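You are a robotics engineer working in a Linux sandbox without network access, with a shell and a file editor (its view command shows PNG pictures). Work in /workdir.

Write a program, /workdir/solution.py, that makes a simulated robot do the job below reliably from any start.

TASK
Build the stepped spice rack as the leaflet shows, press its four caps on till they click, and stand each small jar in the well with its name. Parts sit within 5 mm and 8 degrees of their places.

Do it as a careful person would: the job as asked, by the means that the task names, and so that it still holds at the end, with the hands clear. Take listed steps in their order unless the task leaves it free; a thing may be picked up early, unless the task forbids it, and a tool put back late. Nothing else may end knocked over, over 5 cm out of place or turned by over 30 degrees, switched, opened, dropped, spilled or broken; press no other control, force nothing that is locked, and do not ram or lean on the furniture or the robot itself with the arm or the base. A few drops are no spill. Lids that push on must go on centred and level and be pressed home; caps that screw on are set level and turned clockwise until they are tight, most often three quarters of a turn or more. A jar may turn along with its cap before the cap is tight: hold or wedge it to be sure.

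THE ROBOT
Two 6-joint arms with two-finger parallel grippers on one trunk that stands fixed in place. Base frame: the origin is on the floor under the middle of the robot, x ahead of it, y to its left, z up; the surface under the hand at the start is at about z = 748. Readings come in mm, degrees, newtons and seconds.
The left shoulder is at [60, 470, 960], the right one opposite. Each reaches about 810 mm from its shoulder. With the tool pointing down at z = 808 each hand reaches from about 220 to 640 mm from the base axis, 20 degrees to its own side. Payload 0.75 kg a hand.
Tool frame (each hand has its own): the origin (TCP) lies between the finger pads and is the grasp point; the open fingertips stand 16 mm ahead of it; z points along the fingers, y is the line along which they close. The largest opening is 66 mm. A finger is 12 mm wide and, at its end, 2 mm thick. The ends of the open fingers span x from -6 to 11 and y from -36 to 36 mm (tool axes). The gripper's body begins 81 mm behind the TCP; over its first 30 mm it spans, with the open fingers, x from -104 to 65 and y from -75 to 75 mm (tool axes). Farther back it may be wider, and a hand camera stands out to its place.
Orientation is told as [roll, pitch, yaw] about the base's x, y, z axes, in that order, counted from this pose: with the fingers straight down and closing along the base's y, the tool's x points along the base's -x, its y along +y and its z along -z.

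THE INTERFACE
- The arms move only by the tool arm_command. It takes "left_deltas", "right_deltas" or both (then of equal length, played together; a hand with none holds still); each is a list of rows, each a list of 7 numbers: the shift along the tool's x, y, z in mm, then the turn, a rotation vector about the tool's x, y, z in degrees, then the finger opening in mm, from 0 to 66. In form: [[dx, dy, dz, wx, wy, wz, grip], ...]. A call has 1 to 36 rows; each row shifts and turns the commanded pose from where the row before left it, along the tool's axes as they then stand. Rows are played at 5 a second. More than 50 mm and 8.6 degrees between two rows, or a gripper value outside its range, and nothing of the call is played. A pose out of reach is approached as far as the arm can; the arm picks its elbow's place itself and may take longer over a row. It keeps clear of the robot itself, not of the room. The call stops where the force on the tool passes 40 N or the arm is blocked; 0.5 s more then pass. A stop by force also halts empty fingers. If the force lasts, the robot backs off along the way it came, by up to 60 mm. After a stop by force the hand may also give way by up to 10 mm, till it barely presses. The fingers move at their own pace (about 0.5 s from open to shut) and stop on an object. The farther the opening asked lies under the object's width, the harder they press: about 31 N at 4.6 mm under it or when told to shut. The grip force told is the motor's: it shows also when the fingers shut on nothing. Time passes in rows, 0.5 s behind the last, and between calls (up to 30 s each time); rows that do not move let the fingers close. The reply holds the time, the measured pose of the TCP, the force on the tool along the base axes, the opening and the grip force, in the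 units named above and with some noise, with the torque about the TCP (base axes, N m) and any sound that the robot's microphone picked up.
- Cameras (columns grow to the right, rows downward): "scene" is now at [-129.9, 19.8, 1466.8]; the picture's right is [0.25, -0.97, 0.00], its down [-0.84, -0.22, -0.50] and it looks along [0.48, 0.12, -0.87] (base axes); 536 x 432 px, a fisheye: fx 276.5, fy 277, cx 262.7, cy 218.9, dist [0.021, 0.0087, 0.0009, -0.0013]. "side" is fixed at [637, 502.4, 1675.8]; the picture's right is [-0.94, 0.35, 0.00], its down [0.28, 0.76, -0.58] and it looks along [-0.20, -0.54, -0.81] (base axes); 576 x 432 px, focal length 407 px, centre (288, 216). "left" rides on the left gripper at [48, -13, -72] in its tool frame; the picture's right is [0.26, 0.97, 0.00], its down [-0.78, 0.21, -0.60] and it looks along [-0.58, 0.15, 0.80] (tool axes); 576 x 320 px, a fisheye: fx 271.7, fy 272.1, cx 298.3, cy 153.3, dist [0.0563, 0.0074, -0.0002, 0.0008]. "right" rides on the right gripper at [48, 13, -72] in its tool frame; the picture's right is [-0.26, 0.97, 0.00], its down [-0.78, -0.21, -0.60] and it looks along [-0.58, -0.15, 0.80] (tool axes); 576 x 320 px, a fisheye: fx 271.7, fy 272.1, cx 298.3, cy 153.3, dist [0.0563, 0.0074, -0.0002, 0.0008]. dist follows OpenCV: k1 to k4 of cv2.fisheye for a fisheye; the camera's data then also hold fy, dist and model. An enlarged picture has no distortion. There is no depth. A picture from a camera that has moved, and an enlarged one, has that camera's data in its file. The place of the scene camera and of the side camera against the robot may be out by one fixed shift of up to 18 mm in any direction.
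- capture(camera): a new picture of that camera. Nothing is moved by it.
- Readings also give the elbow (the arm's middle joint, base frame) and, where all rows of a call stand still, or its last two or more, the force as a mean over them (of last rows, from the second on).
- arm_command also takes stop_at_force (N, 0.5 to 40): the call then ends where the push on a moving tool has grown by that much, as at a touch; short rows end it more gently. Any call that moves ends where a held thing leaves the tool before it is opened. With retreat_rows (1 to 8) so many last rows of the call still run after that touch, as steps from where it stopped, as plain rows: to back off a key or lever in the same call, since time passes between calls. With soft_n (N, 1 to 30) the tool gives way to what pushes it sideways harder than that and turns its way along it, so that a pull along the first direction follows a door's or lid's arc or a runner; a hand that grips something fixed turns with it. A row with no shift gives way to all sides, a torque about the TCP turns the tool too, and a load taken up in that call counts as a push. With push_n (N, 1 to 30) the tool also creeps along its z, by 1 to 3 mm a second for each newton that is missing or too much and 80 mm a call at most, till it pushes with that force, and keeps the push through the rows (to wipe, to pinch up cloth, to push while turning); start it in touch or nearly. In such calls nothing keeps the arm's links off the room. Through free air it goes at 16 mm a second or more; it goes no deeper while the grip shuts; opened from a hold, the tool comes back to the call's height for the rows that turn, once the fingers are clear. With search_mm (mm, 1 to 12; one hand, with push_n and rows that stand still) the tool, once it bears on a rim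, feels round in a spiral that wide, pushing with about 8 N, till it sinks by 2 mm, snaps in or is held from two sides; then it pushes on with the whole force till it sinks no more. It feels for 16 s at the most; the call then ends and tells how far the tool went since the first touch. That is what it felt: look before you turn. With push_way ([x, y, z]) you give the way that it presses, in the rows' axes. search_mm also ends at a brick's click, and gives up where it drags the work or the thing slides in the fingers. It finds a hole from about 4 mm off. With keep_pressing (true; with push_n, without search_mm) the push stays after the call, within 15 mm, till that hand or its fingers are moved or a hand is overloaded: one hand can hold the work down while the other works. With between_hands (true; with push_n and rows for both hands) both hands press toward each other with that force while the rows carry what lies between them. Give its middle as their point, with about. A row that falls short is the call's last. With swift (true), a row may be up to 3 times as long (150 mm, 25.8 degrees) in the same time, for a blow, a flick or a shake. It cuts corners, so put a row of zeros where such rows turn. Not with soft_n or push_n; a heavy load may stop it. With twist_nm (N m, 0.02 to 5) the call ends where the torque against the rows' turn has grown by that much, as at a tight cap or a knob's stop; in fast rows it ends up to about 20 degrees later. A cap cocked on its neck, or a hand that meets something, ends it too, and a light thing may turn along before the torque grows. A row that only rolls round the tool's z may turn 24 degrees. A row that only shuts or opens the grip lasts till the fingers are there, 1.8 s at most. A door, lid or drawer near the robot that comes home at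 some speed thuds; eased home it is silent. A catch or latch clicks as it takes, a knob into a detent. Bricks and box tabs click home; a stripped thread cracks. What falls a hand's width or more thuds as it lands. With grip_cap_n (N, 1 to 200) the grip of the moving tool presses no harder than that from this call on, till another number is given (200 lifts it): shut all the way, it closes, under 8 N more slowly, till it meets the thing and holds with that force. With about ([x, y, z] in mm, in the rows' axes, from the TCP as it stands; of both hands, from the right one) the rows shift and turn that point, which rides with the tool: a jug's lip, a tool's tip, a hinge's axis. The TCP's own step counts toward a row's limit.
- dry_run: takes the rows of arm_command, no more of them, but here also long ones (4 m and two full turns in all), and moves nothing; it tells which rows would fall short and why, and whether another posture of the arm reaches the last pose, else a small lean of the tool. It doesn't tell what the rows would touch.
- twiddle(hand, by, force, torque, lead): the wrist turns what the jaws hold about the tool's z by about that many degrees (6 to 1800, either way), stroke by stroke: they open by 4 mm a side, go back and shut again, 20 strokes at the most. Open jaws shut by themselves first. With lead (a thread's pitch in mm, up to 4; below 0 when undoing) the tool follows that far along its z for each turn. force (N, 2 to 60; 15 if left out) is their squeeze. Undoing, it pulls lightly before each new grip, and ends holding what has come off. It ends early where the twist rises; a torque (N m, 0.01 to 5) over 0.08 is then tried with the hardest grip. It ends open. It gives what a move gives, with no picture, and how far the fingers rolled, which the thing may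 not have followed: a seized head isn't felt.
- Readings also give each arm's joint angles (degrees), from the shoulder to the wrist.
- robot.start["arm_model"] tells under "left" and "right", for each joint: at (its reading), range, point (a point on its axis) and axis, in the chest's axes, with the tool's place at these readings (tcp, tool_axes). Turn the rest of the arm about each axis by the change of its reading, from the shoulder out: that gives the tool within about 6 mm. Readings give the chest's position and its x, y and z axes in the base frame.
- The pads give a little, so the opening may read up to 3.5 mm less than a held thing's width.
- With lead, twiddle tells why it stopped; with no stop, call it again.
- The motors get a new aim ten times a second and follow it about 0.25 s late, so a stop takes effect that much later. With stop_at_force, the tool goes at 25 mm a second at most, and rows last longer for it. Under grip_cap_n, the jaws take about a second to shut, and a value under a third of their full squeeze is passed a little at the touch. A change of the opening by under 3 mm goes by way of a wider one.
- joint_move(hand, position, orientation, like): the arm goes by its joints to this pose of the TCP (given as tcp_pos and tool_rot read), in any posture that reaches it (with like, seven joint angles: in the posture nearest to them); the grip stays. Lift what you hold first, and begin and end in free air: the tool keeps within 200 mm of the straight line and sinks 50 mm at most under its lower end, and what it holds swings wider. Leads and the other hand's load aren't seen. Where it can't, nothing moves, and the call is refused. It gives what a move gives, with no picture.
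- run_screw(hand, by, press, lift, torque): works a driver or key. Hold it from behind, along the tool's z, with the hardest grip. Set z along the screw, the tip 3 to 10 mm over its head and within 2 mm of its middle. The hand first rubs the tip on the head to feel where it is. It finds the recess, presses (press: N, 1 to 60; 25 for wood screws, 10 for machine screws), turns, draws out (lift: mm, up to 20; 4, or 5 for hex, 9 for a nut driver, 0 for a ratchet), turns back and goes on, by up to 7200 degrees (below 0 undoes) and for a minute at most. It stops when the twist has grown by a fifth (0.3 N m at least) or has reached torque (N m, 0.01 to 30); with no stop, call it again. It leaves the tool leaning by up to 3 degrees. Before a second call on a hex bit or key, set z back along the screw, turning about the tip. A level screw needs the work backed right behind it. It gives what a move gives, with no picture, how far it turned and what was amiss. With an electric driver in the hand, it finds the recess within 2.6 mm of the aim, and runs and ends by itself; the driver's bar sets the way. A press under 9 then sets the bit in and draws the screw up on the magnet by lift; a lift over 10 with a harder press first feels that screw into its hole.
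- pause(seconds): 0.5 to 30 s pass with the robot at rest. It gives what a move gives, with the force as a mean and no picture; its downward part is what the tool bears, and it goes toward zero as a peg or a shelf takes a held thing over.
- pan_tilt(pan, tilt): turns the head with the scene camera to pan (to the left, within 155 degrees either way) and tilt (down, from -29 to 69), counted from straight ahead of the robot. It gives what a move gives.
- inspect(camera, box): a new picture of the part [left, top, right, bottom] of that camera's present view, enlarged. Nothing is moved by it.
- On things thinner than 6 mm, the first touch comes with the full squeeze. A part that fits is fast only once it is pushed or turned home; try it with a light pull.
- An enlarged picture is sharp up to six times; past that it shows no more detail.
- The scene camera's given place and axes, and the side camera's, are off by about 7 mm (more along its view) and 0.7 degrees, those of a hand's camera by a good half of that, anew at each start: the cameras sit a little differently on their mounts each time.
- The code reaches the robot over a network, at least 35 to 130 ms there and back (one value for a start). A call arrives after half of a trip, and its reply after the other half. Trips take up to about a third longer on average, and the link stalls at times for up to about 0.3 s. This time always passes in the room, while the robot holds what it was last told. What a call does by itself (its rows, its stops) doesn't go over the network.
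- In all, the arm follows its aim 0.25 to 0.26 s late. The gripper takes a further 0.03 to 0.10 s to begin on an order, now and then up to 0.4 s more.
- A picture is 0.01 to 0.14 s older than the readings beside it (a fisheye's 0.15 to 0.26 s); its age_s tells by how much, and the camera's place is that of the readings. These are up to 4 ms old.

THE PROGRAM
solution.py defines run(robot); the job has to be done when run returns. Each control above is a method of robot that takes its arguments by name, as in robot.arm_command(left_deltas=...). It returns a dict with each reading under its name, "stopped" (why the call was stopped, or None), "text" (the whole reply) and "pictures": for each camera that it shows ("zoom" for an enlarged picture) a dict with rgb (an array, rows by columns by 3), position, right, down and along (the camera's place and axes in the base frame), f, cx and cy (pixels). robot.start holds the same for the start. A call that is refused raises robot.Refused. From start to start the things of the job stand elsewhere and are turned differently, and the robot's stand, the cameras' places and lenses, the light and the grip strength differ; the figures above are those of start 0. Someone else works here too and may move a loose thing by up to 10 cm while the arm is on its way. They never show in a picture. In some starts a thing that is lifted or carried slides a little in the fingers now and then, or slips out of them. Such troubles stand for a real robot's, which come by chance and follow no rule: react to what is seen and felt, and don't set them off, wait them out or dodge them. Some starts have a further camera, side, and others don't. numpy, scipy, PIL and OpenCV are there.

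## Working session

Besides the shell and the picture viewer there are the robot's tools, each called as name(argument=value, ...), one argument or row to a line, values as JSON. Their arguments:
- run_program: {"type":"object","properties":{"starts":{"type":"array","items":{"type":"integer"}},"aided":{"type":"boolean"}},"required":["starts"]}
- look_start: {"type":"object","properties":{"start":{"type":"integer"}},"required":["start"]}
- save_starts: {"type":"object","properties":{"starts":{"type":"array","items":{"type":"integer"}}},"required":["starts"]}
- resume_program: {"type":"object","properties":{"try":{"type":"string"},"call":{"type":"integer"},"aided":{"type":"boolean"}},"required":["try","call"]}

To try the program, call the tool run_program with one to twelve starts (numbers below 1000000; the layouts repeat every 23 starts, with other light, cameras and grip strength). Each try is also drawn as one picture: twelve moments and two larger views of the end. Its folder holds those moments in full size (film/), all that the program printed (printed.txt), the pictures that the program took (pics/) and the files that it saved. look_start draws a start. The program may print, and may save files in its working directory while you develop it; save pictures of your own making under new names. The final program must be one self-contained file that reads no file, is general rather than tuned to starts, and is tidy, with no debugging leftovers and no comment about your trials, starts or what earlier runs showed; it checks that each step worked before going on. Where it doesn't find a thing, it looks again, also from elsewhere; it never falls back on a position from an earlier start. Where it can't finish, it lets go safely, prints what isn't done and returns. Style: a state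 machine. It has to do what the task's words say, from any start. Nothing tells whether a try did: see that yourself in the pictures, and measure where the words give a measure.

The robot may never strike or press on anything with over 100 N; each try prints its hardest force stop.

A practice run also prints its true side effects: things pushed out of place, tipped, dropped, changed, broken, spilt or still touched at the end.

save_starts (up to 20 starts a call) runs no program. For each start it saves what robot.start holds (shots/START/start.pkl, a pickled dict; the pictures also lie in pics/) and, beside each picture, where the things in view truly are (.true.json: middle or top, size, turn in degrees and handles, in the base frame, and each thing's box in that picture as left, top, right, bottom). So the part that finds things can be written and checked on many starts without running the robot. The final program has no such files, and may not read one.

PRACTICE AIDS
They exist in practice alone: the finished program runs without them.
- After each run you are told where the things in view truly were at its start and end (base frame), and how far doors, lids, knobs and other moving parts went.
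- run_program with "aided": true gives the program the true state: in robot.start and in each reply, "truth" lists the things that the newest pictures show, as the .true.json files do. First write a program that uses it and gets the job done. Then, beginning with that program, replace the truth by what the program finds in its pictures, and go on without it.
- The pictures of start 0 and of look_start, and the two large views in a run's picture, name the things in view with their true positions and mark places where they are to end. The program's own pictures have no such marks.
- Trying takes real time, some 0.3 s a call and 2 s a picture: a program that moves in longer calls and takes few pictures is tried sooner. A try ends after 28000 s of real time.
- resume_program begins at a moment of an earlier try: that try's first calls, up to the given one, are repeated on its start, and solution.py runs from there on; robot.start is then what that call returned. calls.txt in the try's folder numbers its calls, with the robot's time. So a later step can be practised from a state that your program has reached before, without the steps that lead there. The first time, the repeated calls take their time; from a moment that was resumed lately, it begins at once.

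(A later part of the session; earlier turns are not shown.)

```bash
cd /workdir; cat dev/parts/p75_world.py dev/parts/p10_geometry.py
```

```text
# ----------------------------------------------------------------------------------------------
# What is known of the bench, kept up to date by looking
# ----------------------------------------------------------------------------------------------

class Head:
    """The scene camera, which stays turned to the bench."""

    def __init__(self, robot):
        self.robot = robot
        robot.call("pan_tilt", pan=0.0, tilt=48.0)
        self.wide = View(robot.call("capture", camera="scene")["pictures"]["scene"])
        self.correction = np.eye(4)

    def enlarged(self, centre, half):
        """An enlarged picture of a square that lies within the camera's view."""
        size = np.array([self.wide.width, self.wide.height])
        half = int(np.clip(half, size[0] / 12.0, size[1] / 2.0))
        centre = np.clip(np.round(centre).astype(int), half, size - half)
        box = [*(centre - half).tolist(), *(centre + half).tolist()]
        view = View(self.robot.call("inspect", camera="scene", box=box)["pictures"]["zoom"])
        view.frame = self.correction @ view.told
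        return view

    def zoom(self, part, margin=0.0):
        """An enlarged picture of a part and this much around it."""
        radius = 0.62 * length(np.subtract(*part.shape.bounds())) + margin
        half = radius * self.wide.focal[0] / length(part.middle - self.wide.position)
        return self.enlarged(self.wide.project(part.middle), half)

    def tiles(self, columns=5, rows=2):
        """Enlarged pictures that together cover the bench."""
        pixels = self.wide.project(box_points((*BENCH_LOW + 30.0, TABLE_TOP),
                                              (*BENCH_HIGH - 20.0, TABLE_TOP + 80.0), 150.0))
        low, high = pixels.min(axis=0), pixels.max(axis=0)
        half = 0.55 * max((high - low) / (columns, rows))
        return [self.enlarged((u, v), half)
                for v in np.linspace(low[1] + half, high[1] - half, rows)
                for u in np.linspace(low[0] + half, high[0] - half, columns)]

    def correct(self, view):
        self.correction = view.frame @ inverse(view.told)
        self.wide.frame = self.correction @ self.wide.told


class World:
    """The arms, the cameras and the parts whose places are known."""

    PICTURE_DELAY = 0.5

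    def __init__(self, robot):
        self.robot = Listener(robot)
        self.arms = [Arm(self.robot, hand) for hand in HANDS]
        self.head = None
        self.parts = []
        stand = Shape().box((-300, -650, 0), (185, 650, 835))
        for arm in self.arms:
            stand.drum(*arm.linkage.shoulder[:2], 110.0, 835, 1020)
        self.stand = Part("robot", np.eye(4), shape=stand)

    def one(self, kind):
        return next(part for part in self.parts if part.kind == kind)

    def rack(self):
        """The plinth, then all that is mounted on it."""
        return sorted((part for part in self.parts if part.mounted),
                      key=lambda part: part.kind != "plinth")

    def loose(self):
        held = [arm.held for arm in self.arms]
        return [part for part in self.parts if part.loose and part not in held]

    def neighbours(self, part, point):
        return [other for other in self.loose() if other is not part
                and other.shape.distance(place(inverse(other.frame), [point]))[0] < 70.0]

    def obstacles(self, *left_out):
        return [part for part in self.parts if part not in left_out] + [self.stand]

    def missing(self, kind):
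        """The names of the parts of a kind whose places are not known."""
        names = list(STOCK[kind])
        for part in self.parts:
            if part.kind == kind:
                names.remove(part.name)
        return names

    # Pictures

    def screened(self, views):
        screens = [screen for arm in self.arms for screen in arm.screens()]
        for view in views:
            view.screens = screens
        return views

    def hand_view(self, arm):
        """A picture of the hand camera at its calibrated pose."""
        time.sleep(self.PICTURE_DELAY)
        calibration = arm.calibration
        reply = self.robot.call("capture", camera=arm.hand)
        view = View(reply["pictures"][arm.hand])
        arm.q = arm.linkage.solve(view.told @ inverse(calibration.mount))
        view.frame = calibration.camera(arm.tool)
        unsure = math.sqrt(calibration.covariance.diagonal()[calibration.MOUNT][:3].max())
        view.screens = [(Body(gripper_shape(arm.width, HAND_BOXES[:1]), arm.tool), 0.4 + unsure)]
        if arm.held:
            arm.held.frame = arm.load
        return view

    def look(self, arm, doubts=(), head=None, rivals=()):
        """Measures the hand camera's pose together with those of some parts.

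        Each doubt is a group of parts, the spread of its pose and the centre of its turns; head is
        a part that the head camera is to show too; rivals are other poses that the first doubted
        part may be in. Returns the fit, or None if the pictures do not bear the scene out.
        """
        view = self.hand_view(arm)
        zooms = self.screened([self.head.zoom(head)]) if head else []
        prior = arm.calibration.doubt(arm.q)
        unsure = np.trace(prior[:3, :3]) > 25.0
        riding = [view, view.screens[0][0]] + ([arm.held] if arm.held else [])
        near = [part for part in self.parts if part.kind != "leaflet"
                and (length(part.middle - view.position) < 520.0 or part.kind == "board")]
        near += [part for group, *_ in doubts for part in group if part not in near]
        before = {thing: thing.frame for thing in riding + zooms + near}

        def fitted(frames):
            restore(frames)
            unknowns = [Unknown(*doubt) for doubt in doubts]
            unknowns.append(Unknown(riding, np.linalg.cholesky(prior)))
            unknowns += [Unknown(zoom, spread(0.5)) for zoom in zooms]
            return Fit([view] + zooms, near, unknowns).run(*((4000, 8) if unsure else (800, 1)))

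        fit = fitted(before)
        if rivals:
            unknown, part = fit.unknowns[0], doubts[0][0][0]
            if not part.round or fit.merit(unknown) < 1.1:
                frame = fit.better_pose(unknown, rivals)
                fit = fit if frame is None else fitted({**before, part: frame})
        fit.doubted = [unknown.members for unknown in fit.unknowns[:len(doubts)]
                       if not fit.bears_out(unknown)]
        share, count = fit.support()
        self.shown(fit)  # DEV
        if share < (0.65 if unsure else 0.5) or count < (12 if doubts else 25):
            restore(before)
            return None
        for unknown in fit.unknowns:
            if unknown.members in fit.doubted:
                fit.drop(unknown)
        covariance = fit.unknowns[len(doubts)].covariance
        arm.calibration.learn(arm.q, view.frame, np.linalg.inv(covariance) - np.linalg.inv(prior))
        if arm.held and [arm.held] not in fit.doubted:
            arm.grasp = inverse(arm.held.frame) @ arm.tool
        return fit

    def follow_rack(self, views):
        """Finds the rack anew in pictures of the head camera; tells whether it had been moved."""
        rack, was = self.rack(), self.one("plinth").frame
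        others = [part for part in self.parts if not part.mounted]
        rests = [flat_pose(0, 0, BOARD_TOP, yaw_of(was) + turn) for turn in range(-40, 41, 2)]
        plan = Plan(views, was[:2, 3] - 380.0, was[:2, 3] + 380.0)
        found = []
        for frame in [was, *plan.search(SHAPES["plinth"], rests, was[:2, 3] - 120.0,
                                        was[:2, 3] + 120.0, 4, pieces=80)]:
            restore({part: frame @ part.seated for part in rack})
            fit = Fit(views, rack, [Unknown(rack, spread((2.5, 2.5, 0), (0, 0, 0.8)))], others)
            found.append((fit.run(400).support()[0] + 0.08 * (frame is was), rack[0].frame))
        share, frame = max(found, key=lambda entry: entry[0])
        log("  rack", [(round(s, 2), twist_between(was, f)[[0, 1, 5]].round(1).tolist()) for s, f in found[:3]])
        frame = frame if share > 0.45 else was
        restore({part: frame @ part.seated for part in rack})
        return np.abs(twist_between(was, frame) * (1, 1, 1, 3, 3, 3)).max() > 3.5

    def refresh(self, views, parts):
        """Corrects parts by calibrated views; forgets and returns those that have gone."""
        gone = []
        for part in parts:
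            unknown = Unknown(*part.doubt((2.5, 2.5, 0.0), (0.0, 0.0, 1.5)))
            fit = Fit(views, [part], [unknown], self.parts).run(200)
            log("     near %s %.2f of %d" % (part.name, fit.support()[0], len(fit.matched)), unknown.twist[[0, 1, 5]])
            if not fit.bears_out(unknown):
                fit.drop(unknown)
                if len(fit.matched) > 20 and fit.support()[0] < 0.25:
                    gone.append(part)
        self.parts = [part for part in self.parts if part not in gone]
        return gone

    def shown(self, fit):  # DEV
        pass  # DEV

    # Moving about

    def clearance(self, arm, terrain, path, margin, opening):
        """The least height of the hand and its load over the things near a path of postures."""
        tools = np.array([arm.calibration.tool(q) for q in path])
        gaps = [terrain.finger_gap(tools, opening, margin),
                terrain.arm_gap(arm, path, tools, margin)]
        if arm.held:
            points = place(inverse(arm.grasp), body_points(arm.held.shape, 14.0))
            gaps.append(terrain.gap(tools, points, margin))
        return np.min(gaps)

    def transit(self, arm, goal, opening=None):
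        """Takes one hand to a posture, with the other out of its way."""
        self.park(arm)
        self.move(arm, goal, opening)

    def move(self, arm, goal, opening=None):
        """Goes up as far as needed, across with a new opening, and down."""
        terrain = Terrain(self.obstacles(arm.held), floor=BOARD_TOP + JAR_HEIGHT - 10.0)
        rises = (15.0, 35.0, 55.0, 80.0, 115.0, 155.0, 200.0, 260.0)
        ups, downs = (list(itertools.takewhile(
            lambda q: np.isfinite(q).all(),
            [end] + [arm.lifted(arm.calibration.tool(end), rise) for rise in rises]))
            for end in (arm.q, goal))
        best = (0.0, None, None)
        heights = sorted(itertools.product(range(len(ups)), range(len(downs))), key=sum)
        for laps, (up, down) in itertools.product((None, 0, 1), heights):
            across = arm.crossing(ups[up], downs[down], laps)
            room = 0.0 if across is None else self.clearance(arm, terrain, across, 22.0,
                                                             max(arm.width, opening or 0.0))
            if room > best[0]:
                best = room, ups[1:up + 1], [*across[1:], *downs[:down][::-1]]
            if room > 18.0:
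                break
        room, climb, descent = best
        if room < 18 or laps is not None: log("   transit room %.0f" % room, laps)  # DEV
        if descent is None:
            raise Bumped("no free way")
        if opening is not None and abs(opening - arm.opening) > 0.5:
            if climb:
                arm.travel(climb)
            climb, arm.opening = [], opening
        arm.travel(climb + descent)
        if length((arm.linkage.forward(goal) - arm.reading)[:3, 3]) > 6.0:
            log("   DRIFT", (arm.linkage.forward(goal) - arm.reading)[:3, 3])
            arm.swing(goal)

    def park(self, *busy):
        for arm in self.arms:
            if arm not in busy and not arm.parked:
                self.move(arm, arm.parking)

    def touch(self, points, part):
        """The easiest way to set shut fingertips on one of these points of a part, or None."""
        frames = [pose(point) for point in points]
        planner = Planner(self.arms, Part("cap", frames[0]), self.obstacles(part), TOUCHES)
        return planner.easiest(frames)

    def visit(self, arm, spot, number, facing):
        """Takes the hand camera to one of its viewpoints, if it can to one along a direction."""
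        options = self.viewpoints(arm, spot, 190.0) or self.viewpoints(arm, spot)
        sights = [arm.calibration.camera(arm.calibration.tool(q))[:3, 2] for q in options]
        square = np.abs(np.reshape(sights, (-1, 3)) @ facing)
        options = [q for q, share in zip(options, square) if share >= 0.75 * square.max()]
        if options:
            self.transit(arm, options[round(0.382 * number * len(options)) % len(options)],
                         FULL_OPENING)
        return bool(options)

    def viewpoints(self, arm, spot, distance=260.0):
        """Easy postures, clear of everything, from which the hand camera looks at a spot."""
        mount = arm.calibration.mount
        tools = np.array([pose(spot, axes) @ pose(-mount[:3, 3] - distance * mount[:3, 2])
                          for axes in (tool_axes(heading, tilt) for heading in range(-180, 180, 30)
                                       for tilt in (-30, -10, 10, 30))])
        q = arm.calibration.rough_joints(tools)
        easy = strain(q) < 1.5
        q, tools, terrain = q[easy], tools[easy], Terrain(self.obstacles(arm.held))
        if not len(q):
            return []
        room = np.minimum(terrain.finger_gap(tools, FULL_OPENING, 40.0),
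                          terrain.arm_gap(arm, q, tools, 40.0))
        return list(q[(room > 30.0) & (tools[:, 2, 3] > BOARD_TOP + 130.0)])

    # Finding things

    def survey(self):
        """Parks the arms and finds the board and all that the head camera can see on it."""
        for arm in self.arms:
            arm.swing(arm.parking)
        self.head = Head(self.robot)
        views = self.screened(self.head.tiles())
        board = find_board(views)
        if board is None:
            return None
        self.head.correct(views[0])
        self.parts = [board]
        self.discover(views)
        return views

    def discover(self, views, witnesses=(), low=BENCH_LOW, high=BENCH_HIGH):
        """Searches pictures from one place for the parts that are missing."""
        kinds = [kind for kind in STOCK if self.missing(kind)]
        if kinds:
            finder = Finder(views, self.parts, witnesses, low, high)
            for kind in kinds:
                self.parts += finder.find(kind, self.missing(kind))

    def review(self, views, witnesses=()):
        """Tests the loose parts against pictures, and forgets those that are not borne out."""
        loose = self.loose()
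        self.parts = [part for part in self.parts if part not in loose]
        finder = Finder(views, self.parts, witnesses)
        for kind in HOVER:
            candidates = [twin for part in loose if part.kind == kind
                          for twin in finder.levels(kind, part.frame)]
            self.parts += finder.choose(candidates, self.missing(kind))

    def sift(self, views, witnesses):
        """Searches the ground under each hand view for the parts that are missing."""
        for view in views:
            ahead = view.frame[:3, 2]
            centre = view.position + ahead * (BOARD_TOP - view.position[2]) / ahead[2]
            self.discover([view], witnesses, centre[:2] - 200.0, centre[:2] + 200.0)

    def find_front(self, views):
        """Turns the plinth's frame so that its FRONT label faces -x; tells if that is sure."""
        plinth = self.one("plinth")
        turned = plinth.frame @ flat_pose(0, 0, 0, 180)
        others = [part for part in self.parts if part.loose]
        vote = sum(label_vote(view, plinth.frame, others) - label_vote(view, turned, others)
                   for view in views)
        log("front %.2f" % vote)
        if vote < 0.0:
            plinth.frame = turned
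        if abs(vote) > 0.08:
            plinth.seated = np.eye(4)
        return plinth.mounted

    def tour(self, arm, spots):
        """Looks at each spot from the posture that teaches most about the arm; returns the fits."""
        fits = []
        for spot in spots:
            options = self.viewpoints(arm, spot)
            if options:
                self.transit(arm, max(options, key=lambda q: np.linalg.slogdet(
                    arm.calibration.doubt(q))[1] - 0.006 * np.abs(q - arm.q).max()), FULL_OPENING)
                fits.append(self.look(arm))
        return [fit for fit in fits if fit]

    def calibrate(self, arm, spots):
        """Calibrates an arm by a tour, or by another if that fits poorly; returns the views."""
        tours = []
        for first in (0, 3, 1):
            arm.calibration = Calibration(arm.linkage, arm.calibration.mount)
            fits = self.tour(arm, np.roll(spots, -first, axis=0))
            share = np.median([fit.support()[0] for fit in fits] + [0.0] * (len(spots) - len(fits)))
            log("calibrated", arm.hand, "%.2f" % share)
            tours.append((share, arm.calibration, [fit.views[0] for fit in fits]))
            if share > 0.66:
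                break
        _, arm.calibration, views = max(tours, key=lambda tour: tour[0])
        return views


def restore(frames):
    for thing, frame in frames.items():
        thing.frame = frame
import collections
import contextlib
import functools
import itertools
import math
import re
import time

import cv2
import numpy as np
from scipy.optimize import linear_sum_assignment
from scipy.spatial import ConvexHull
from scipy.spatial.transform import Rotation

# ----------------------------------------------------------------------------------------------
# Rigid poses (4 x 4 matrices, millimetres)
# ----------------------------------------------------------------------------------------------

UP = np.array([0.0, 0.0, 1.0])
FINGERS_DOWN = np.diag([-1.0, 1.0, -1.0])


LOGFILE = [None]  # DEV


def log(*words):  # DEV
    if LOGFILE[0]:  # DEV
        print(*words, file=LOGFILE[0], flush=True)  # DEV


def unit(v):
    v = np.asarray(v, float)
    return v / np.maximum(np.linalg.norm(v, axis=-1, keepdims=True), 1e-12)


def length(v):
    return float(np.linalg.norm(v))


def wrap(degrees):
    return (degrees + 180.0) % 360.0 - 180.0


def rotation(vector):
    """Rotation matrix of a rotation vector in degrees."""
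    return cv2.Rodrigues(np.radians(np.asarray(vector, float)))[0]


def rotation_vector(matrix):
    return np.degrees(Rotation.from_matrix(matrix).as_rotvec())


def pose(position=(0, 0, 0), axes=None):
    result = np.eye(4)
    result[:3, 3] = position
    if axes is not None:
        result[:3, :3] = axes
    return result


def flat_pose(x, y, z, yaw):
    return pose((x, y, z), rotation((0, 0, yaw)))


def inverse(frame):
    return pose(-frame[:3, :3].T @ frame[:3, 3], frame[:3, :3].T)


def place(frame, points):
    return np.asarray(points, float) @ frame[:3, :3].T + frame[:3, 3]


def shifted(frame, offset):
    return pose(frame[:3, 3] + offset, frame[:3, :3])


def nudged(frame, twist, centre=None):
    """The frame shifted by twist[:3] and turned by twist[3:] about a centre, in world axes."""
    centre = frame[:3, 3] if centre is None else centre
    turn = rotation(twist[3:])
    return pose(centre + twist[:3] + turn @ (frame[:3, 3] - centre), turn @ frame[:3, :3])


def twist_between(start, end):
    """The twist for which nudged(start, twist) is end."""
    return np.r_[end[:3, 3] - start[:3, 3], rotation_vector(end[:3, :3] @ start[:3, :3].T)]


def yaw_of(frame):
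    return math.degrees(math.atan2(frame[1, 0], frame[0, 0]))


def lean_of(frame):
    """Degrees between the frame's z axis and the vertical."""
    return math.degrees(math.acos(np.clip(frame[2, 2], -1.0, 1.0)))


def tool_axes(heading, tilt=0.0):
    """Fingers down, then tilted forward toward the heading; the hand camera trails behind."""
    return rotation((0, 0, heading)) @ rotation((0, -tilt, 0)) @ FINGERS_DOWN
```

```bash
cd /workdir; sed -n 345,356p dev/parts/p90_machine.py; cat dev/t56.py; cat dev/exp.py; cat dev/stub.py; cat dev/lg.sh
```

```text
            arm.grip(opening)
            arm.column(tool, 0.0, rise)
            return self.lose
        arm.held = part
        arm.grasp = grasp.tool @ nudged(np.eye(4), offset * (1, 0, 1, 0, 1, 0))
        arm.column(arm.tool, 0.0, 30.0)
        return self.carry

    def lose(self):
        """The part is not where it was thought to be."""
        self.world.parts.remove(self.part)
        return self.search
from exp import *
import sys
from mont import mont
B,name=replay('038_start116',220); W=B.world
W.park(); tiles=W.screened(W.head.tiles())
F=Finder(tiles,W.parts)
c=[c for c in F.candidates('cap',17) if c.middle[0]<290][0]; F.merit(c,['cap'])
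res=[]
for f in other_rests(c,True):
    p=Part('cap',f); m=F.merit(p,['cap']); res.append((m,p)); print(p.middle.round(),round(lean_of(p.frame)),p.frame[:3,2].round(1),round(m,2),getattr(p,'why',None))
ims=[]
v=F.seeing(c)[0]
for b in ([],[c],[max(res,key=lambda r:r[0])[1]]):
    u,w=v.project(c.middle).astype(int); ims.append(cv2.resize(draw(v,b)[w-35:w+35,u-35:u+35],(280,280),interpolation=cv2.INTER_CUBIC))
import glob,json
for j in sorted(glob.glob('/workdir/runs/038_start116/pics/*.json'),key=lambda p:int(p.split('/')[-1].split('_')[0]))[:45]:
    d=json.load(open(j))
    if 'position' not in d: continue
    d['rgb']=cv2.imread(j[:-4]+'png')[:,:,::-1]; v=View(d); px=v.project(c.middle); dist=length(c.middle-v.position)
    r=int(22*v.focal[0]/dist)
    if v.inside(px[None],r).all() and r>12:
        u,w=px.astype(int); ims.append(cv2.resize(cv2.imread(j[:-4]+'png')[w-r:w+r,u-r:u+r],(280,280),interpolation=cv2.INTER_CUBIC)); print(j[-16:],dist)
mont(ims,5,'/workdir/v/a1.png')
"""dev helpers for experiments"""
from viz import *
import lib,time,os
START=int(os.getcwd().split('start')[-1]) if 'start' in os.getcwd() else 0
if 'start' in os.getcwd(): LOGFILE[0]=open('log.txt','w')
def truth(r):
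    t=r.get('truth') or []; return t['things'] if isinstance(t,dict) else t
N=[0]
def shown(self,fit):
    N[0]+=1; cv2.imwrite('fit%03d.jpg'%N[0],np.hstack([np.pad(i,((0,(536 if len(fit.views)>1 else len(i))-len(i)),(0,0),(0,0))) for i in [draw(v,fit.bodies) for v in fit.views]]))
    f=lambda t:'('+' '.join('%.1f'%x for x in t).replace('-0.0','0').replace('0.0','0')+')'
    log('   look %d sup %.2f %d'%(N[0],*fit.support()),*['| cam '+f(u.twist) if isinstance(u.members[0],View) else '| %s %.2f %d w%.2f %s'%(u.members[0].name,*fit.support(*u.members),fit.weakest(u),f(u.twist)) for u in fit.unknowns if len(u.members)>1 or not isinstance(u.members[0],View)])
World.shown=shown
def rel(A,B):
    D=inverse(A)@B; return np.r_[D[:3,3],rotation_vector(D[:3,:3])]
CUR=[None,0]
class Replay:
    '''offline robot: plays back the replies of a run (or only its pictures)'''
    Refused=KeyError
    def __init__(s,run):
        s.dir='/workdir/runs/'+run; s.R={}; s.start=None
        import glob
        ns=[int(l.split()[0]) for l in open(s.dir+'/calls.txt') if 'capture' in l or 'inspect' in l]
        ps=sorted(glob.glob(s.dir+'/pics/*.png'),key=lambda p:int(p.split('/')[-1].split('_')[0])); s.P=dict(zip(ns[::-1],ps[::-1]))
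        try:
            o=open(s.dir+'/replies.pkl','rb')
            while True: n,k,kw,r=pickle.load(o); s.R[n]=k,r
        except (EOFError,FileNotFoundError): pass
    def __getattr__(s,k):
        import glob,json
        def f(**kw):
            n=CUR[1]; k0,r=s.R.get(n,(k,{'text':'','pictures':{}}))
            assert k0==k,(n,k0,k)
            for p in [s.P[n]] if n in s.P else []:
                c=p[:-4].split('_')[-1]
                if c not in r['pictures']:
                    j=json.load(open(p[:-4]+'.json')); r['pictures'][c]=j
                r['pictures'][c]['rgb']=cv2.imread(p)[:,:,::-1]
            return r
        return f
def replay(run,call):
    import sys
    sys.modules['__main__'].Refused=KeyError; os.chdir('/workdir/v'); LOGFILE[0]=sys.stdout; attach(Replay(run)); World.PICTURE_DELAY=0
    return load('%s/ckpt_%d.pkl'%(run,call))
class Proxy:
    def __getattr__(s,k):
        if k.startswith('__'): raise AttributeError(k)
        v=getattr(CUR[0],k)
        if k in('start','Refused'): return v
        def f(*a,**kw):
            CUR[1]+=1; r=v(*a,**kw)
            if not isinstance(CUR[0],Replay):
                with open('replies.pkl','ab') as o: pickle.dump((CUR[1],k,kw,{**r,'pictures':{c:{a:b for a,b in p.items() if a!='rgb'} for c,p in r.get('pictures',{}).items()}}),o)
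            if r.get('stopped'): log('   STOP',k,r['stopped'])
            for line in r['text'].split('\n'):
                if 'sound' in line.lower() or 'heard' in line.lower(): log('   TEXT',line[:200])
            return r
        return f
def attach(robot): CUR[0]=robot; return Proxy()
def save(X,tag,quiet=False): pickle.dump((X,CUR[1],N[0]),open('ckpt_%s.pkl'%tag,'wb'))
def load(path):
    X,CUR[1],N[0]=pickle.load(open('/workdir/runs/'+path,'rb'))
    for p in X[0].world.parts: p.shape=SHAPES[p.kind]
    return X
def _gs(self):
    d=dict(self.__dict__); d.pop('tone',None); d.pop('reply',None); return d
def _ss(self,d):
    self.__dict__.update(d); self.tone=cv2.GaussianBlur(self.rgb.astype(np.float32)+24.0,(0,0),0.7)
View.__getstate__=_gs; View.__setstate__=_ss
T0=time.time()
def checkpoint(self,state):
    state=getattr(state,"func",state)
    t=self.world.arms[0].reply.get('time_s',0),self.world.arms[1].reply.get('time_s',0)
    if state.__name__ in ('choose','recover','search'):
        save((self,state.__name__),str(CUR[1]),quiet=True)
    log('[%s call %d t %.0f cpu %.0f real %.0f]'%(state.__name__,CUR[1],max(t),time.process_time(),time.time()-T0))
    if STOP[0] and STOP[0](self,state.__name__): raise SystemExit
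STOP=[None]
Builder.checkpoint=checkpoint
def go(robot,ckpt=None,stop=None):
    robot=attach(robot); cv2.setNumThreads(1); STOP[0]=stop
    if ckpt:
        B,name=load(ckpt); B.tries.clear()
    else: B,name=Builder(robot),'survey'
    try: B.run(getattr(B,name))
    except SystemExit: pass
    except Exception:
        import traceback; log(traceback.format_exc()); print(traceback.format_exc()[-300:])
import sys,os; sys.path.insert(0,'/workdir/dev')
os.environ['OMP_NUM_THREADS']='1'
from exp import go
def run(robot): go(robot)
#!/bin/bash
# short log: lg.sh run_start [from-pattern]
sed -n "/${2:-^front}/,\$p" /workdir/runs/$1/log.txt | grep -vE '^   look|^      rival|^     near|^\[(fetch|carry|release|choose|press)|  width' | cut -c1-200
```

```bash
cd /workdir; cat dev/parts/p50_arm.py; cat dev/parts/p45_gripper.py
```

```text
# ----------------------------------------------------------------------------------------------
# Arms: calibration against what the hand camera sees, and moves that allow for sag and friction
# ----------------------------------------------------------------------------------------------

ROWS_PER_CALL = 36


class Bumped(Exception):
    """A move was stopped before its end."""


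class Listener:
    """Passes calls on to the robot, and counts the sounds that its replies report."""

    def __init__(self, robot):
        self.start, self.Refused = robot.start, robot.Refused
        self.robot, self.sounds = robot, collections.Counter()

    def call(self, control, **arguments):
        reply = getattr(self.robot, control)(**arguments)
        for heard in re.findall(r"heard:(.*)", reply["text"]):
            self.sounds.update(re.findall(r"[a-z]+", heard))
        return reply


class Calibration:
    """Maps an arm's joint readings to where its tool and its camera truly are."""

    JOINTS, BASE, SAG, MOUNT = slice(0, 6), slice(6, 12), slice(12, 18), slice(18, 24)
    PRIOR = np.array([1.2, 2.0, 2.0, 2.5, 2.5, 2.5, 10.0, 10.0, 4.0, 0.3, 0.3, 0.5,
                      1e-3, 0.06, 0.1, 0.6, 0.6, 1e-3, 3.5, 3.5, 3.5, 0.45, 0.45, 0.45])
    NOISE = np.diag(np.array([0.45, 0.45, 0.45, 0.12, 0.12, 0.12]) ** 2)

    def __init__(self, linkage, mount):
        self.linkage, self.mount = linkage, mount
        self.values = np.zeros(len(self.PRIOR))
        self.covariance = np.diag(self.PRIOR**2)
        self.sightings = []
        self.local = np.zeros(6)

    @property
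    def shoulder(self):
        return self.linkage.shoulder + self.values[self.BASE][:3]

    def offsets(self, q):
        return self.values[self.JOINTS] + self.values[self.SAG] * self.linkage.weight(q)

    def modelled(self, q):
        return nudged(self.linkage.forward(q + self.offsets(q)), self.values[self.BASE],
                      self.linkage.shoulder)

    def tool(self, q):
        return nudged(self.modelled(q), self.local)

    def camera(self, tool):
        return tool @ nudged(self.mount, self.values[self.MOUNT])

    def rough_joints(self, tools):
        """Joint angles for many poses at once, without the small terms."""
        base = nudged(np.eye(4), self.values[self.BASE], self.linkage.shoulder)
        return self.linkage.solve(inverse(base) @ tools) - self.values[self.JOINTS]

    def joints(self, tool):
        """The readings at which the tool is at this pose; NaN if it is out of reach."""
        q = self.rough_joints(nudged(tool, -self.local))
        return q - self.values[self.SAG] * self.linkage.weight(q)

    def slope(self, q):
        """The camera's modelled pose, and its twist for a unit of each value."""
        tool = self.modelled(q)
        camera = self.camera(tool)
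        joints = self.linkage.jacobian(q + self.offsets(q), camera[:3, 3])
        base = np.eye(6)
        base[:3, 3:] = np.radians(np.cross(np.eye(3), camera[:3, 3] - self.linkage.shoulder)).T
        return camera, np.hstack([joints, base, joints * self.linkage.weight(q),
                                  np.kron(np.eye(2), tool[:3, :3])])

    def doubt(self, q):
        """Covariance of the camera's pose at these readings."""
        slope = self.slope(q)[1]
        return slope @ self.covariance @ slope.T + 2.0 * self.NOISE

    def learn(self, q, camera, information):
        """Adds a measured camera pose and fits all values anew."""
        weight = np.linalg.inv(np.linalg.inv(information + 1e-6 * np.eye(6)) + self.NOISE)
        self.sightings.append((q, camera, weight))
        del self.sightings[12:-24]
        for _ in range(2):
            normal, push = np.diag(self.PRIOR**-2), -self.values / self.PRIOR**2
            for readings, seen, weight in self.sightings:
                expected, slope = self.slope(readings)
                miss = twist_between(expected, seen)
                if len(self.sightings) > 4:
                    weight = weight / math.sqrt(1.0 + miss @ weight @ miss / 20.0)
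                normal += slope.T @ weight @ slope
                push += slope.T @ weight @ miss
            self.covariance = np.linalg.inv(normal)
            self.values = self.values + self.covariance @ push
        tool = camera @ inverse(self.camera(np.eye(4)))
        self.local = twist_between(self.modelled(q), tool)


class Arm:
    """One arm with its gripper. Poses are true ones, in the frame of the head camera's survey."""

    GIVE = np.array([0.14, 0.14, 0.13, 0.55, 0.45, 0.55])
    FRICTION = np.array([0.17, 0.10, 0.37, 0.15, 0.15, 0.15])
    LOADED_FRICTION = np.array([0.0, 0.09, 0.0, 0.0, 0.0, 0.0])

    def __init__(self, robot, hand):
        self.robot, self.hand = robot, hand
        self.side = 1.0 if hand == "left" else -1.0
        shoulder = np.add(robot.start["arm_model"][hand]["point"][1], robot.start["chest position"])
        self.linkage = Linkage(shoulder, hand == "left")
        self.read(robot.start)
        self.aim = self.reading
        self.opening = FULL_OPENING
        self.held, self.grasp = None, None
        told = View(robot.start["pictures"][hand]).told
        self.calibration = Calibration(self.linkage, inverse(self.reading) @ told)
        self.parking = self.linkage.solve(pose((150.0, 720.0 * self.side, 1100.0),
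                                               tool_axes(60.0 * self.side)))

    def read(self, reply):
        turn = Rotation.from_euler("xyz", reply[self.hand + "_tool_rot"], degrees=True)
        self.reading = pose(reply[self.hand + "_tcp_pos"], turn.as_matrix() @ FINGERS_DOWN)
        self.q = self.linkage.solve(self.reading)
        self.width = reply[self.hand + "_width"]
        self.force = np.array(reply[self.hand + "_wrist_force"])
        self.reply = reply

    @property
    def tool(self):
        return self.calibration.tool(self.q)

    @property
    def load(self):
        """The pose of the held part."""
        return self.tool @ inverse(self.grasp)

    @property
    def idle(self):
        """The command under which the arm stays where it is and pushes on nothing."""
        return self.linkage.forward(self.q + self.lead(self.q, np.zeros(6)))

    @property
    def parked(self):
        return np.abs(self.q - self.parking).max() < 8.0

    def effort(self, tool, point):
        """Ranks tool poses by their strain, and like ones by how far from the camera a point is."""
        return strain(self.calibration.joints(tool)) + 0.002 * place(inverse(tool), point)[0]

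    def screens(self):
        """The arm as bodies that hide things from other cameras, each with a margin."""
        points = self.linkage.chain(self.q)[1]
        found = [(Body(gripper_shape(self.width, HAND_BOXES), self.tool), 3.0)]
        for start, end in zip(points[1:3], points[2:4]):
            axes = Rotation.align_vectors(end - start, UP)[0].as_matrix()
            link = Shape().drum(0, 0, LINK_RADIUS, -40.0, length(end - start) + 40.0)
            found.append((Body(link, pose(start, axes)), 10.0))
        return found

    def yielding(self, q, force, point=None):
        """How far the joints give way to a force on the tool."""
        return self.GIVE * np.degrees(force @ self.linkage.jacobian(q, point)[:3]) / 1000.0

    def lead(self, q, way):
        """How far the command must run ahead of joints that move this way."""
        weight = self.linkage.weight(q)
        friction = self.FRICTION + self.LOADED_FRICTION * np.abs(weight)
        lead = np.sign(way) * friction - self.GIVE * weight
        if self.held:
            middle = place(self.linkage.forward(q) @ inverse(self.grasp), self.held.shape.middle)
            lead += self.yielding(q, WEIGHTS[self.held.kind] * UP, middle)
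        return lead

    def swing(self, q):
        """A move by the joints through free air; unlike rows, it leaves no drift in the command."""
        aim = self.linkage.forward(q + self.lead(q, q - self.q))
        angles = Rotation.from_matrix(aim[:3, :3] @ FINGERS_DOWN).as_euler("xyz", degrees=True)
        try:
            self.read(self.robot.call("joint_move", hand=self.hand, position=aim[:3, 3].tolist(),
                                      orientation=angles.tolist(),
                                      like=np.insert(q, 2, 0.0).tolist()))
        except self.robot.Refused:
            log("   REFUSED", __import__('sys').exc_info()[1])
            return self.travel([q])
        self.aim = self.idle if self.reply["stopped"] else aim
        if self.reply["stopped"]:
            raise Bumped(self.reply["stopped"])

    def rows(self, aims):
        """The rows that lead the command through these poses, split where a step is too long."""
        rows = []
        for aim in aims:
            twist = twist_between(self.aim, aim)
            count = math.ceil(max(length(twist[:3]) / 49.0, length(twist[3:]) / 8.4, 1e-6))
            for stop in [nudged(self.aim, twist * k / count) for k in range(1, count)] + [aim]:
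                step = inverse(self.aim) @ stop
                rows.append([*step[:3, 3].tolist(), *rotation_vector(step[:3, :3]).tolist(),
                             float(self.opening)])
                self.aim = stop
        return rows

    def aims(self, path, push):
        """The commands that lead the joints along a path while the tool pushes (N, world axes)."""
        if not np.isfinite(path).all():
            raise Bumped("out of reach")
        q, lead, aims = self.q, self.linkage.solve(self.aim) - self.q, []
        friction = lead - self.lead(q, np.zeros(6))
        for target, force in zip(path, np.broadcast_to(push, (len(path), 3))):
            give = self.yielding(target, force)
            way = np.where(np.abs(target - q) < 0.02, target - q + give, target - q)
            lead = self.lead(target, np.zeros(6))
            most = self.lead(target, np.ones(6)) - lead
            friction = np.clip(friction + 2.0 * most * way / 0.16, -most, most)
            aims.append(self.linkage.forward(target + lead + friction + give))
            q = target
        return aims

    def play(self, aims):
        send({self: self.rows(aims)})

    def follow(self, path, push=0.0):
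        """Moves through joint readings, a row each."""
        self.play(self.aims(path, push))

    def relax(self):
        """Sets the command so that the hand pushes on nothing."""
        self.play([self.idle])

    def travel(self, stations):
        """Rows along straight lines in joint space, easing in and out."""
        fine = np.vstack([self.crossing(a, b) for a, b in zip([self.q, *stations], stations)])
        tools = np.array([self.linkage.forward(q) for q in fine])
        steps = np.abs(np.diff(tools, axis=0))
        effort = np.maximum(np.linalg.norm(steps[:, :3, 3], axis=1) / 42.0,
                            np.linalg.norm(steps[:, :3, :3], axis=(1, 2)) / 0.18)
        effort = np.r_[0.0, np.cumsum(effort + 1e-9)]
        rows = math.ceil(effort[-1]) + 2
        pace = np.minimum(np.minimum(np.arange(rows), np.arange(rows)[::-1]) + 1.0, 3.0)
        marks = effort[-1] * np.cumsum(pace) / pace.sum()
        self.follow(np.array([np.interp(marks, effort, joint) for joint in fine.T]).T)

    def crossing(self, start, end, laps=None):
        """Postures between two: straight in the joints, or, with laps given, with the load level.

        The level way turns the tool about the vertical, the short way round or with a lap more.
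        """
        path = np.linspace(start, end, math.ceil(np.abs(end - start).max() / 3.0) + 2)
        if laps is None:
            return path
        tools = np.array([self.linkage.forward(q) for q in path])
        first, last = tools[0, :3, :3], tools[-1, :3, :3]
        turn = wrap(yaw_of(last[:, 1:]) - yaw_of(first[:, 1:]))
        turn -= laps * math.copysign(360.0, turn)
        rest = rotation_vector(about_z(-turn) @ last @ first.T)
        for tool, share in zip(tools, np.linspace(0.0, 1.0, len(tools))):
            axes = about_z(share * turn) @ rotation(share * rest) @ first
            tool[:] = pose(tool[:3, 3] + WRIST_TO_TCP * (axes[:, 2] - tool[:3, 2]), axes)
        path = self.linkage.solve(tools)
        smooth = np.abs(np.diff(path, axis=0)).max() < 20.0
        return path if smooth and np.isfinite(strain(path[2:-2])).all() else None

    def lifted(self, tool, rise):
        """The posture with the tool this much higher, drawn in where the reach would not do."""
        wrist = place(tool, -WRIST_TO_TCP * UP) - self.calibration.shoulder
        reach = max(length(wrist), 598.0 - rise / 30.0)
        excess = length(wrist[:2]) - math.sqrt(max(reach**2 - (wrist[2] + rise) ** 2, 0.0))
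        inward = -max(excess, 0.0) * unit(wrist * (1, 1, 0))
        return self.calibration.joints(shifted(tool, rise * UP + inward))

    def column(self, tool, first, last):
        """Moves straight up or down between two heights over a pose, slowly near the pose."""
        marks = np.linspace(math.sqrt(first + 4.0), math.sqrt(last + 4.0),
                            math.ceil(abs(last - first) / 10.0) + 2)[1:] ** 2 - 4.0
        self.follow(np.array([self.lifted(tool, rise) for rise in marks]))

    def go(self, tool):
        """A short move through free air."""
        q = self.calibration.joints(tool)
        if not np.isfinite(q).all():
            raise Bumped("out of reach")
        self.swing(q)

    def path(self, tools):
        return np.array([self.calibration.joints(tool) for tool in tools])

    def slide(self, tools, push=0.0):
        """A move in touch with things, a row for each tool pose."""
        self.follow(self.path(tools), push)

    def lean(self, tool, push):
        """Pushes (N, world axes) on what the tool touches at this pose."""
        q = self.calibration.joints(tool)
        give = self.yielding(q, push)
        self.play([self.linkage.forward(q + self.lead(q, give) + give)] * 2)

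    def grip(self, opening):
        self.opening = opening
        self.play([self.aim])


def send(rows):
    """Plays the rows of one arm, or as many rows of each arm together."""
    robot, count = next(iter(rows)).robot, min(map(len, rows.values()))
    for first in range(0, count, ROWS_PER_CALL):
        reply = robot.call("arm_command", **{arm.hand + "_deltas": own[first:first + ROWS_PER_CALL]
                                             for arm, own in rows.items()})
        for arm in rows:
            arm.read(reply)
            arm.aim = arm.idle if reply["stopped"] else arm.aim
        if reply["stopped"]:
            raise Bumped(reply["stopped"])


# ----------------------------------------------------------------------------------------------
# The gripper's form, in tool axes
# ----------------------------------------------------------------------------------------------

FULL_OPENING = 66.0
FINGERTIP = np.array([4.5, 0.0, 16.5])
LINK_RADIUS = 45.0
FINGER_SECTIONS = np.array([  # depth behind the tip, x from, x to, y from, y to
    (0.0, -1.0, 10.5, 0.0, 2.0), (16.0, -6.5, 13.0, 0.0, 8.2), (45.0, -17.0, 18.0, 0.0, 20.0),
    (64.0, -25.0, 30.0, 0.0, 27.0), (92.0, -25.0, 30.0, 0.0, 27.0)])
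HAND_BOXES = (((-36, -75, -112), (30, 75, -77)), ((28, -32, -100), (66, 32, -67)),
              ((-114, -25, -140), (-60, 25, -86)), ((-62, -25, -130), (-30, 25, -90)),
              ((-40, -40, -240), (40, 40, -112)))


def finger_points(opening, depths, across=2):
    """Points around both fingers at these depths behind the tips: (finger, depth, point, xyz)."""
    depths = np.asarray(depths, float)
    x0, x1, y0, y1 = (np.interp(depths, FINGER_SECTIONS[:, 0], column)
                      for column in FINGER_SECTIONS.T[1:])
    points = np.array([[np.c_[x, side * (opening / 2 + y), FINGERTIP[2] - depths]
                        for x in np.linspace(x0, x1, across) for y in (y0, y1)]
                       for side in (1, -1)])
    return points.transpose(0, 2, 1, 3)


def box_points(low, high, pitch):
    """Points about pitch apart on the faces of a box."""
    ticks = [np.linspace(a, b, math.ceil((b - a) / pitch) + 1) for a, b in zip(low, high)]
    grid = np.stack(np.meshgrid(*ticks), axis=-1).reshape(-1, 3)
    return grid[((grid == low) | (grid == high)).any(axis=1)]


def gripper_shape(opening, boxes):
    shape = Shape()
    for finger in finger_points(opening, FINGER_SECTIONS[:, 0]):
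        for near, far in zip(finger, finger[1:]):
            shape.hull(np.vstack([near, far]))
    for low, high in boxes:
        shape.box(low, high, outlined=False)
    return shape
```

```bash
cd /workdir; sed -n '/STEP dill/,/STEP paprika/p' runs/038_start104/log.txt | cut -c1-220 | head -90
```

```text
STEP dill jar cost 15.5 [('right', 417.0, 83.0), ('left', 589.0, 259.0)] grasp [-1.  0. 73.] tilt 0
[fetch call 652 t 1286 cpu 129 real 1647]
   look 157 sup 0.82 203 | dill 0.68 40 w0.54 (-0.4 -1.9 -0.2 0 0 0) | cam (0.4 1.2 -0.3 0 0.1 0.2)
   look 158 sup 0.82 230 | dill 0.82 79 w0.76 (0.4 0.5 -0.1 0 0 0) | cam (0.6 0.4 0.1 0 0.1 0.1)
  before closing [ 0.5   0.19  0.38 -0.27  0.16 -0.24]
  width 38.6
[carry call 659 t 1305 cpu 129 real 1662]
      own 1.01 0.68 55 w0.49
      rival 0.94 0.69 56 w0.52 [-0.0, -0.1, -0.0, -0.1, 0.0, 0.2]
      rival 0.98 0.75 61 w0.47 [0.8, 1.4, -0.1, 1.7, -0.9, 0.3]
      rival 0.83 0.68 56 w0.32 [1.4, 3.4, -0.3, 3.5, -1.4, 0.3]
   look 159 sup 0.78 268 | dill 0.68 55 w0.49 (-0.2 -0.4 -0.1 -0.6 -0.2 0) | cam (-1.8 3.2 -0.6 0.1 -0.3 -0.4)
   look 160 sup 0.80 328 | dill 0.71 41 w0.56 (-0.4 0.3 -0.8 0 0 0) | cam (-0.3 0.4 0.8 -0.2 0.1 -0.2)
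[choose call 665 t 1313 cpu 130 real 1672]
STEP dill jar cost 8.6 [('left', 589.0, 259.0)] grasp [ 4.  0. 72.] tilt 0
[fetch call 665 t 1313 cpu 130 real 1672]
   look 161 sup 0.76 183 | dill 0.76 71 w0.69 (1.2 1.8 0.6 0 0 0) | cam (-0.1 1.1 -0.7 0.4 0.2 0.3)
   look 162 sup 0.84 203 | dill 0.79 93 w0.71 (0.4 0.8 0.3 0 0 0) | cam (0.8 0.1 0.1 0.4 0.2 0.1)
  before closing [-0.66 -1.3   0.01 -0.72 -0.47 -0.22]
  width 38.8
[carry call 672 t 1332 cpu 130 real 1688]
   DRIFT [-4.9  -4.65 -6.22]
[insert call 675 t 1343 cpu 131 real 1701]
      own 0.68 0.51 48 w0.16
      rival 0.54 0.48 47 w0.13 [0.4, 2.3, -0.1, 2.3, -0.4, 0.0]
      rival 0.49 0.41 40 w0.17 [5.5, 2.1, 0.2, 2.2, -5.4, 0.1]
      rival 0.54 0.46 41 w0.18 [-1.3, 0.1, -0.0, 0.3, 1.3, -0.0]
      rival 0.57 0.48 40 w0.22 [-4.8, -0.9, 0.4, -0.9, 4.7, -0.1]
      rival 0.59 0.47 37 w0.27 [-14.8, -3.4, 3.6, -3.8, 15.0, -0.2]
      rival 0.58 0.45 37 w0.28 [-14.6, -3.9, 4.1, -4.7, 15.0, -0.3]
      rival 0.62 0.45 37 w0.36 [-27.1, -5.6, 8.9, -7.6, 26.6, -0.4]
   look 163 sup 0.63 236 | dill 0.51 48 w0.16 (0.2 -0.2 -1.6 -1.3 3.6 0) | plinth 0.66 177 w0.51 (-0.8 1.1 0 0 0 0.4) | light shelf 0.96 45 w0.79 (0.6 0.7 0 0 0 -0.1) | cam (0.3 -0.2 -1.2 -0.3 0 0)
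[insert call 677 t 1345 cpu 131 real 1705]
      own 0.62 0.44 53 w0.18
      rival 0.44 0.35 44 w0.20 [6.3, 1.8, -2.8, 2.6, -6.1, 0.1]
      rival 0.49 0.40 47 w0.19 [-1.7, 0.4, -7.4, 1.7, 0.9, -0.0]
      rival 0.53 0.41 49 w0.26 [11.5, 2.9, 0.3, 2.8, -11.2, 0.1]
      rival 0.43 0.36 43 w0.17 [9.8, 2.2, 0.2, 2.5, -9.5, 0.1]
      rival 0.53 0.44 51 w0.20 [-1.7, -1.6, 0.5, -1.4, 2.1, 0.0]
      rival 0.54 0.45 48 w0.20 [-5.5, -2.7, 0.5, -2.5, 5.5, -0.0]
      rival 0.55 0.42 44 w0.29 [-9.6, -3.4, 1.3, -3.2, 9.6, 0.0]
      rival 0.60 0.45 45 w0.30 [-12.0, -5.7, 4.0, -6.7, 13.0, -0.3]
      rival 0.64 0.45 45 w0.39 [-22.5, -8.7, 7.9, -9.6, 22.9, -0.4]
   look 164 sup 0.64 650 | dill 0.42 41 w0.34 (0.1 0.9 0.4 -0.4 1.1 0) | plinth 0.66 592 w0.55 (0.7 -2.0 0 0 0 -0.2) | light shelf 1.00 56 w1.00 (0.4 0.7 0 0 0 0) | cam (-0.1 -0.8 -0.7 -0.2 0.2 -0.1)
[insert call 680 t 1349 cpu 133 real 1711]
      own 0.62 0.43 52 w0.20
      rival 0.53 0.44 54 w0.21 [0.0, 0.1, -0.1, 0.1, -0.1, -0.0]
      rival 0.50 0.41 48 w0.20 [-0.9, -0.2, -7.0, 0.9, 0.1, -0.1]
      rival 0.46 0.36 44 w0.23 [11.9, 2.2, 0.3, 2.3, -11.6, -0.0]
      rival 0.53 0.44 52 w0.18 [-0.9, -2.2, 0.1, -2.1, 0.9, 0.0]
      rival 0.52 0.43 48 w0.20 [-7.7, -4.3, 0.6, -4.4, 7.3, -0.0]
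      rival 0.64 0.49 49 w0.32 [-9.4, -5.4, 4.1, -6.9, 10.7, -0.2]
      rival 0.69 0.49 50 w0.43 [-12.9, -6.4, 5.9, -8.3, 14.4, -0.2]
      rival 0.67 0.47 47 w0.41 [-17.2, -7.8, 6.8, -9.2, 17.7, -0.3]
   look 165 sup 0.66 674 | dill 0.50 52 w0.42 (0.6 0.2 0.1 0 -0.3 0) | plinth 0.68 607 w0.58 (-0.1 -0.7 0 0 0 0) | light shelf 0.98 52 w0.98 (0.5 0.6 0 0 0 0) | cam (-0.3 -0.1 -0.2 0 0.1 0)
  hover miss 0 [[-13.3, -5.6, 27.2]]
  hover miss 0 [[-1.8, -10.6, 2.2]]
  hover miss 0 [[1.2, 0.7, -1.5]]
  felt [[-2.6, -1.1, 6.3]]
      own 0.81 0.51 41 w0.42
      rival 0.61 0.45 35 w0.35 [-9.9, -1.9, -3.8, -1.0, 7.8, -0.5]
      rival 0.67 0.49 38 w0.39 [-4.2, 0.6, -3.0, 0.1, 3.2, -0.3]
      rival 0.62 0.48 39 w0.31 [3.1, 2.4, -0.7, 3.0, -3.0, -0.5]
      rival 0.70 0.50 40 w0.42 [-1.6, -0.4, -0.2, -0.3, 1.4, -0.4]
      rival 0.76 0.56 45 w0.44 [-13.1, -3.8, 0.9, -3.4, 11.4, -0.4]
      rival 0.74 0.54 45 w0.42 [-15.5, -4.6, 1.5, -4.0, 13.4, -0.3]
      rival 0.76 0.56 47 w0.41 [-17.6, -5.4, 2.4, -4.9, 15.4, -0.3]
      rival 0.86 0.62 57 w0.51 [-24.2, -7.7, 3.6, -6.8, 22.1, -0.2]
      rival 1.01 0.77 77 w0.49 [-29.3, -7.0, 6.3, -6.2, 27.2, 0.4]
   look 166 sup 0.66 525 | dill 0.77 77 w0.52 (-0.7 0.3 -1.8 0 0.5 0) | plinth 0.63 426 w0.48 (-2.9 1.0 0 0 0 0.6) | light shelf 0.64 14 w0.45 (-0.5 -0.2 0 0 0 0.1) | cam (-0.2 -0.7 1.8 0.2 -0.5 0.3)
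  IN? True [[18.1, 7.9, 13.0]]
[insert call 689 t 1364 cpu 137 real 1746]
      own 1.19 0.80 80 w0.60
      rival 1.05 0.76 76 w0.59 [0.0, 0.2, -0.0, 0.1, 0.0, -0.0]
      rival 1.04 0.79 78 w0.53 [-0.5, -0.9, 0.1, -0.7, 0.4, -0.2]
      rival 1.04 0.78 77 w0.54 [-0.3, -0.5, 0.1, -0.5, 0.2, -0.1]
      rival 1.08 0.79 79 w0.60 [0.0, 0.0, 0.0, 0.0, -0.0, 0.1]
   look 167 sup 0.73 401 | dill 0.80 80 w0.60 (0.2 -0.1 -0.4 -0.1 -0.5 0) | plinth 0.70 304 w0.53 (-1.1 -0.8 0 0 0 0.1) | light shelf 0.74 35 w0.65 (0.7 1.1 0 0 0 0) | cam (1.2 -1.3 -1.0 -0.1 0.2 0.1)
  hover miss 0 [[-9.4, -2.8, 15.1]]
  hover miss 0 [[-9.0, -2.2, 14.5]]
  hover miss 0 [[-9.0, -2.1, 14.5]]
  felt [[-13.0, -0.9, 26.1]]
      own 1.15 0.76 74 w0.59
      rival 1.03 0.77 76 w0.54 [-1.6, -0.0, 0.2, -0.0, 1.4, -0.1]
      rival 1.08 0.78 76 w0.64 [0.0, -0.1, 0.0, -0.1, -0.1, 0.0]
   look 168 sup 0.74 417 | dill 0.76 74 w0.59 (0.3 0 -0.2 0 -1.1 0) | plinth 0.72 327 w0.59 (0.4 0 0 0 0 0) | light shelf 0.81 30 w0.77 (0.8 1.0 0 0 0 0.2) | cam (0 -0.9 0.2 0.1 0.1 0.2)
  IN? True [[-14.4, -0.3, 26.5]]
[insert call 698 t 1376 cpu 139 real 1778]
   look 169 sup 0.73 421 | dill 0.79 77 w0.63 (0 0 -0.1 0 -0.1 0) | plinth 0.71 326 w0.60 (0.4 0.1 0 0 0 0) | light shelf 0.72 26 w0.67 (0.8 1.1 0 0 0 0.1) | cam (0.1 0.3 -0.2 0.1 -0.1 0)
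  hover miss 0 [[-8.6, -3.9, 13.0]]
```

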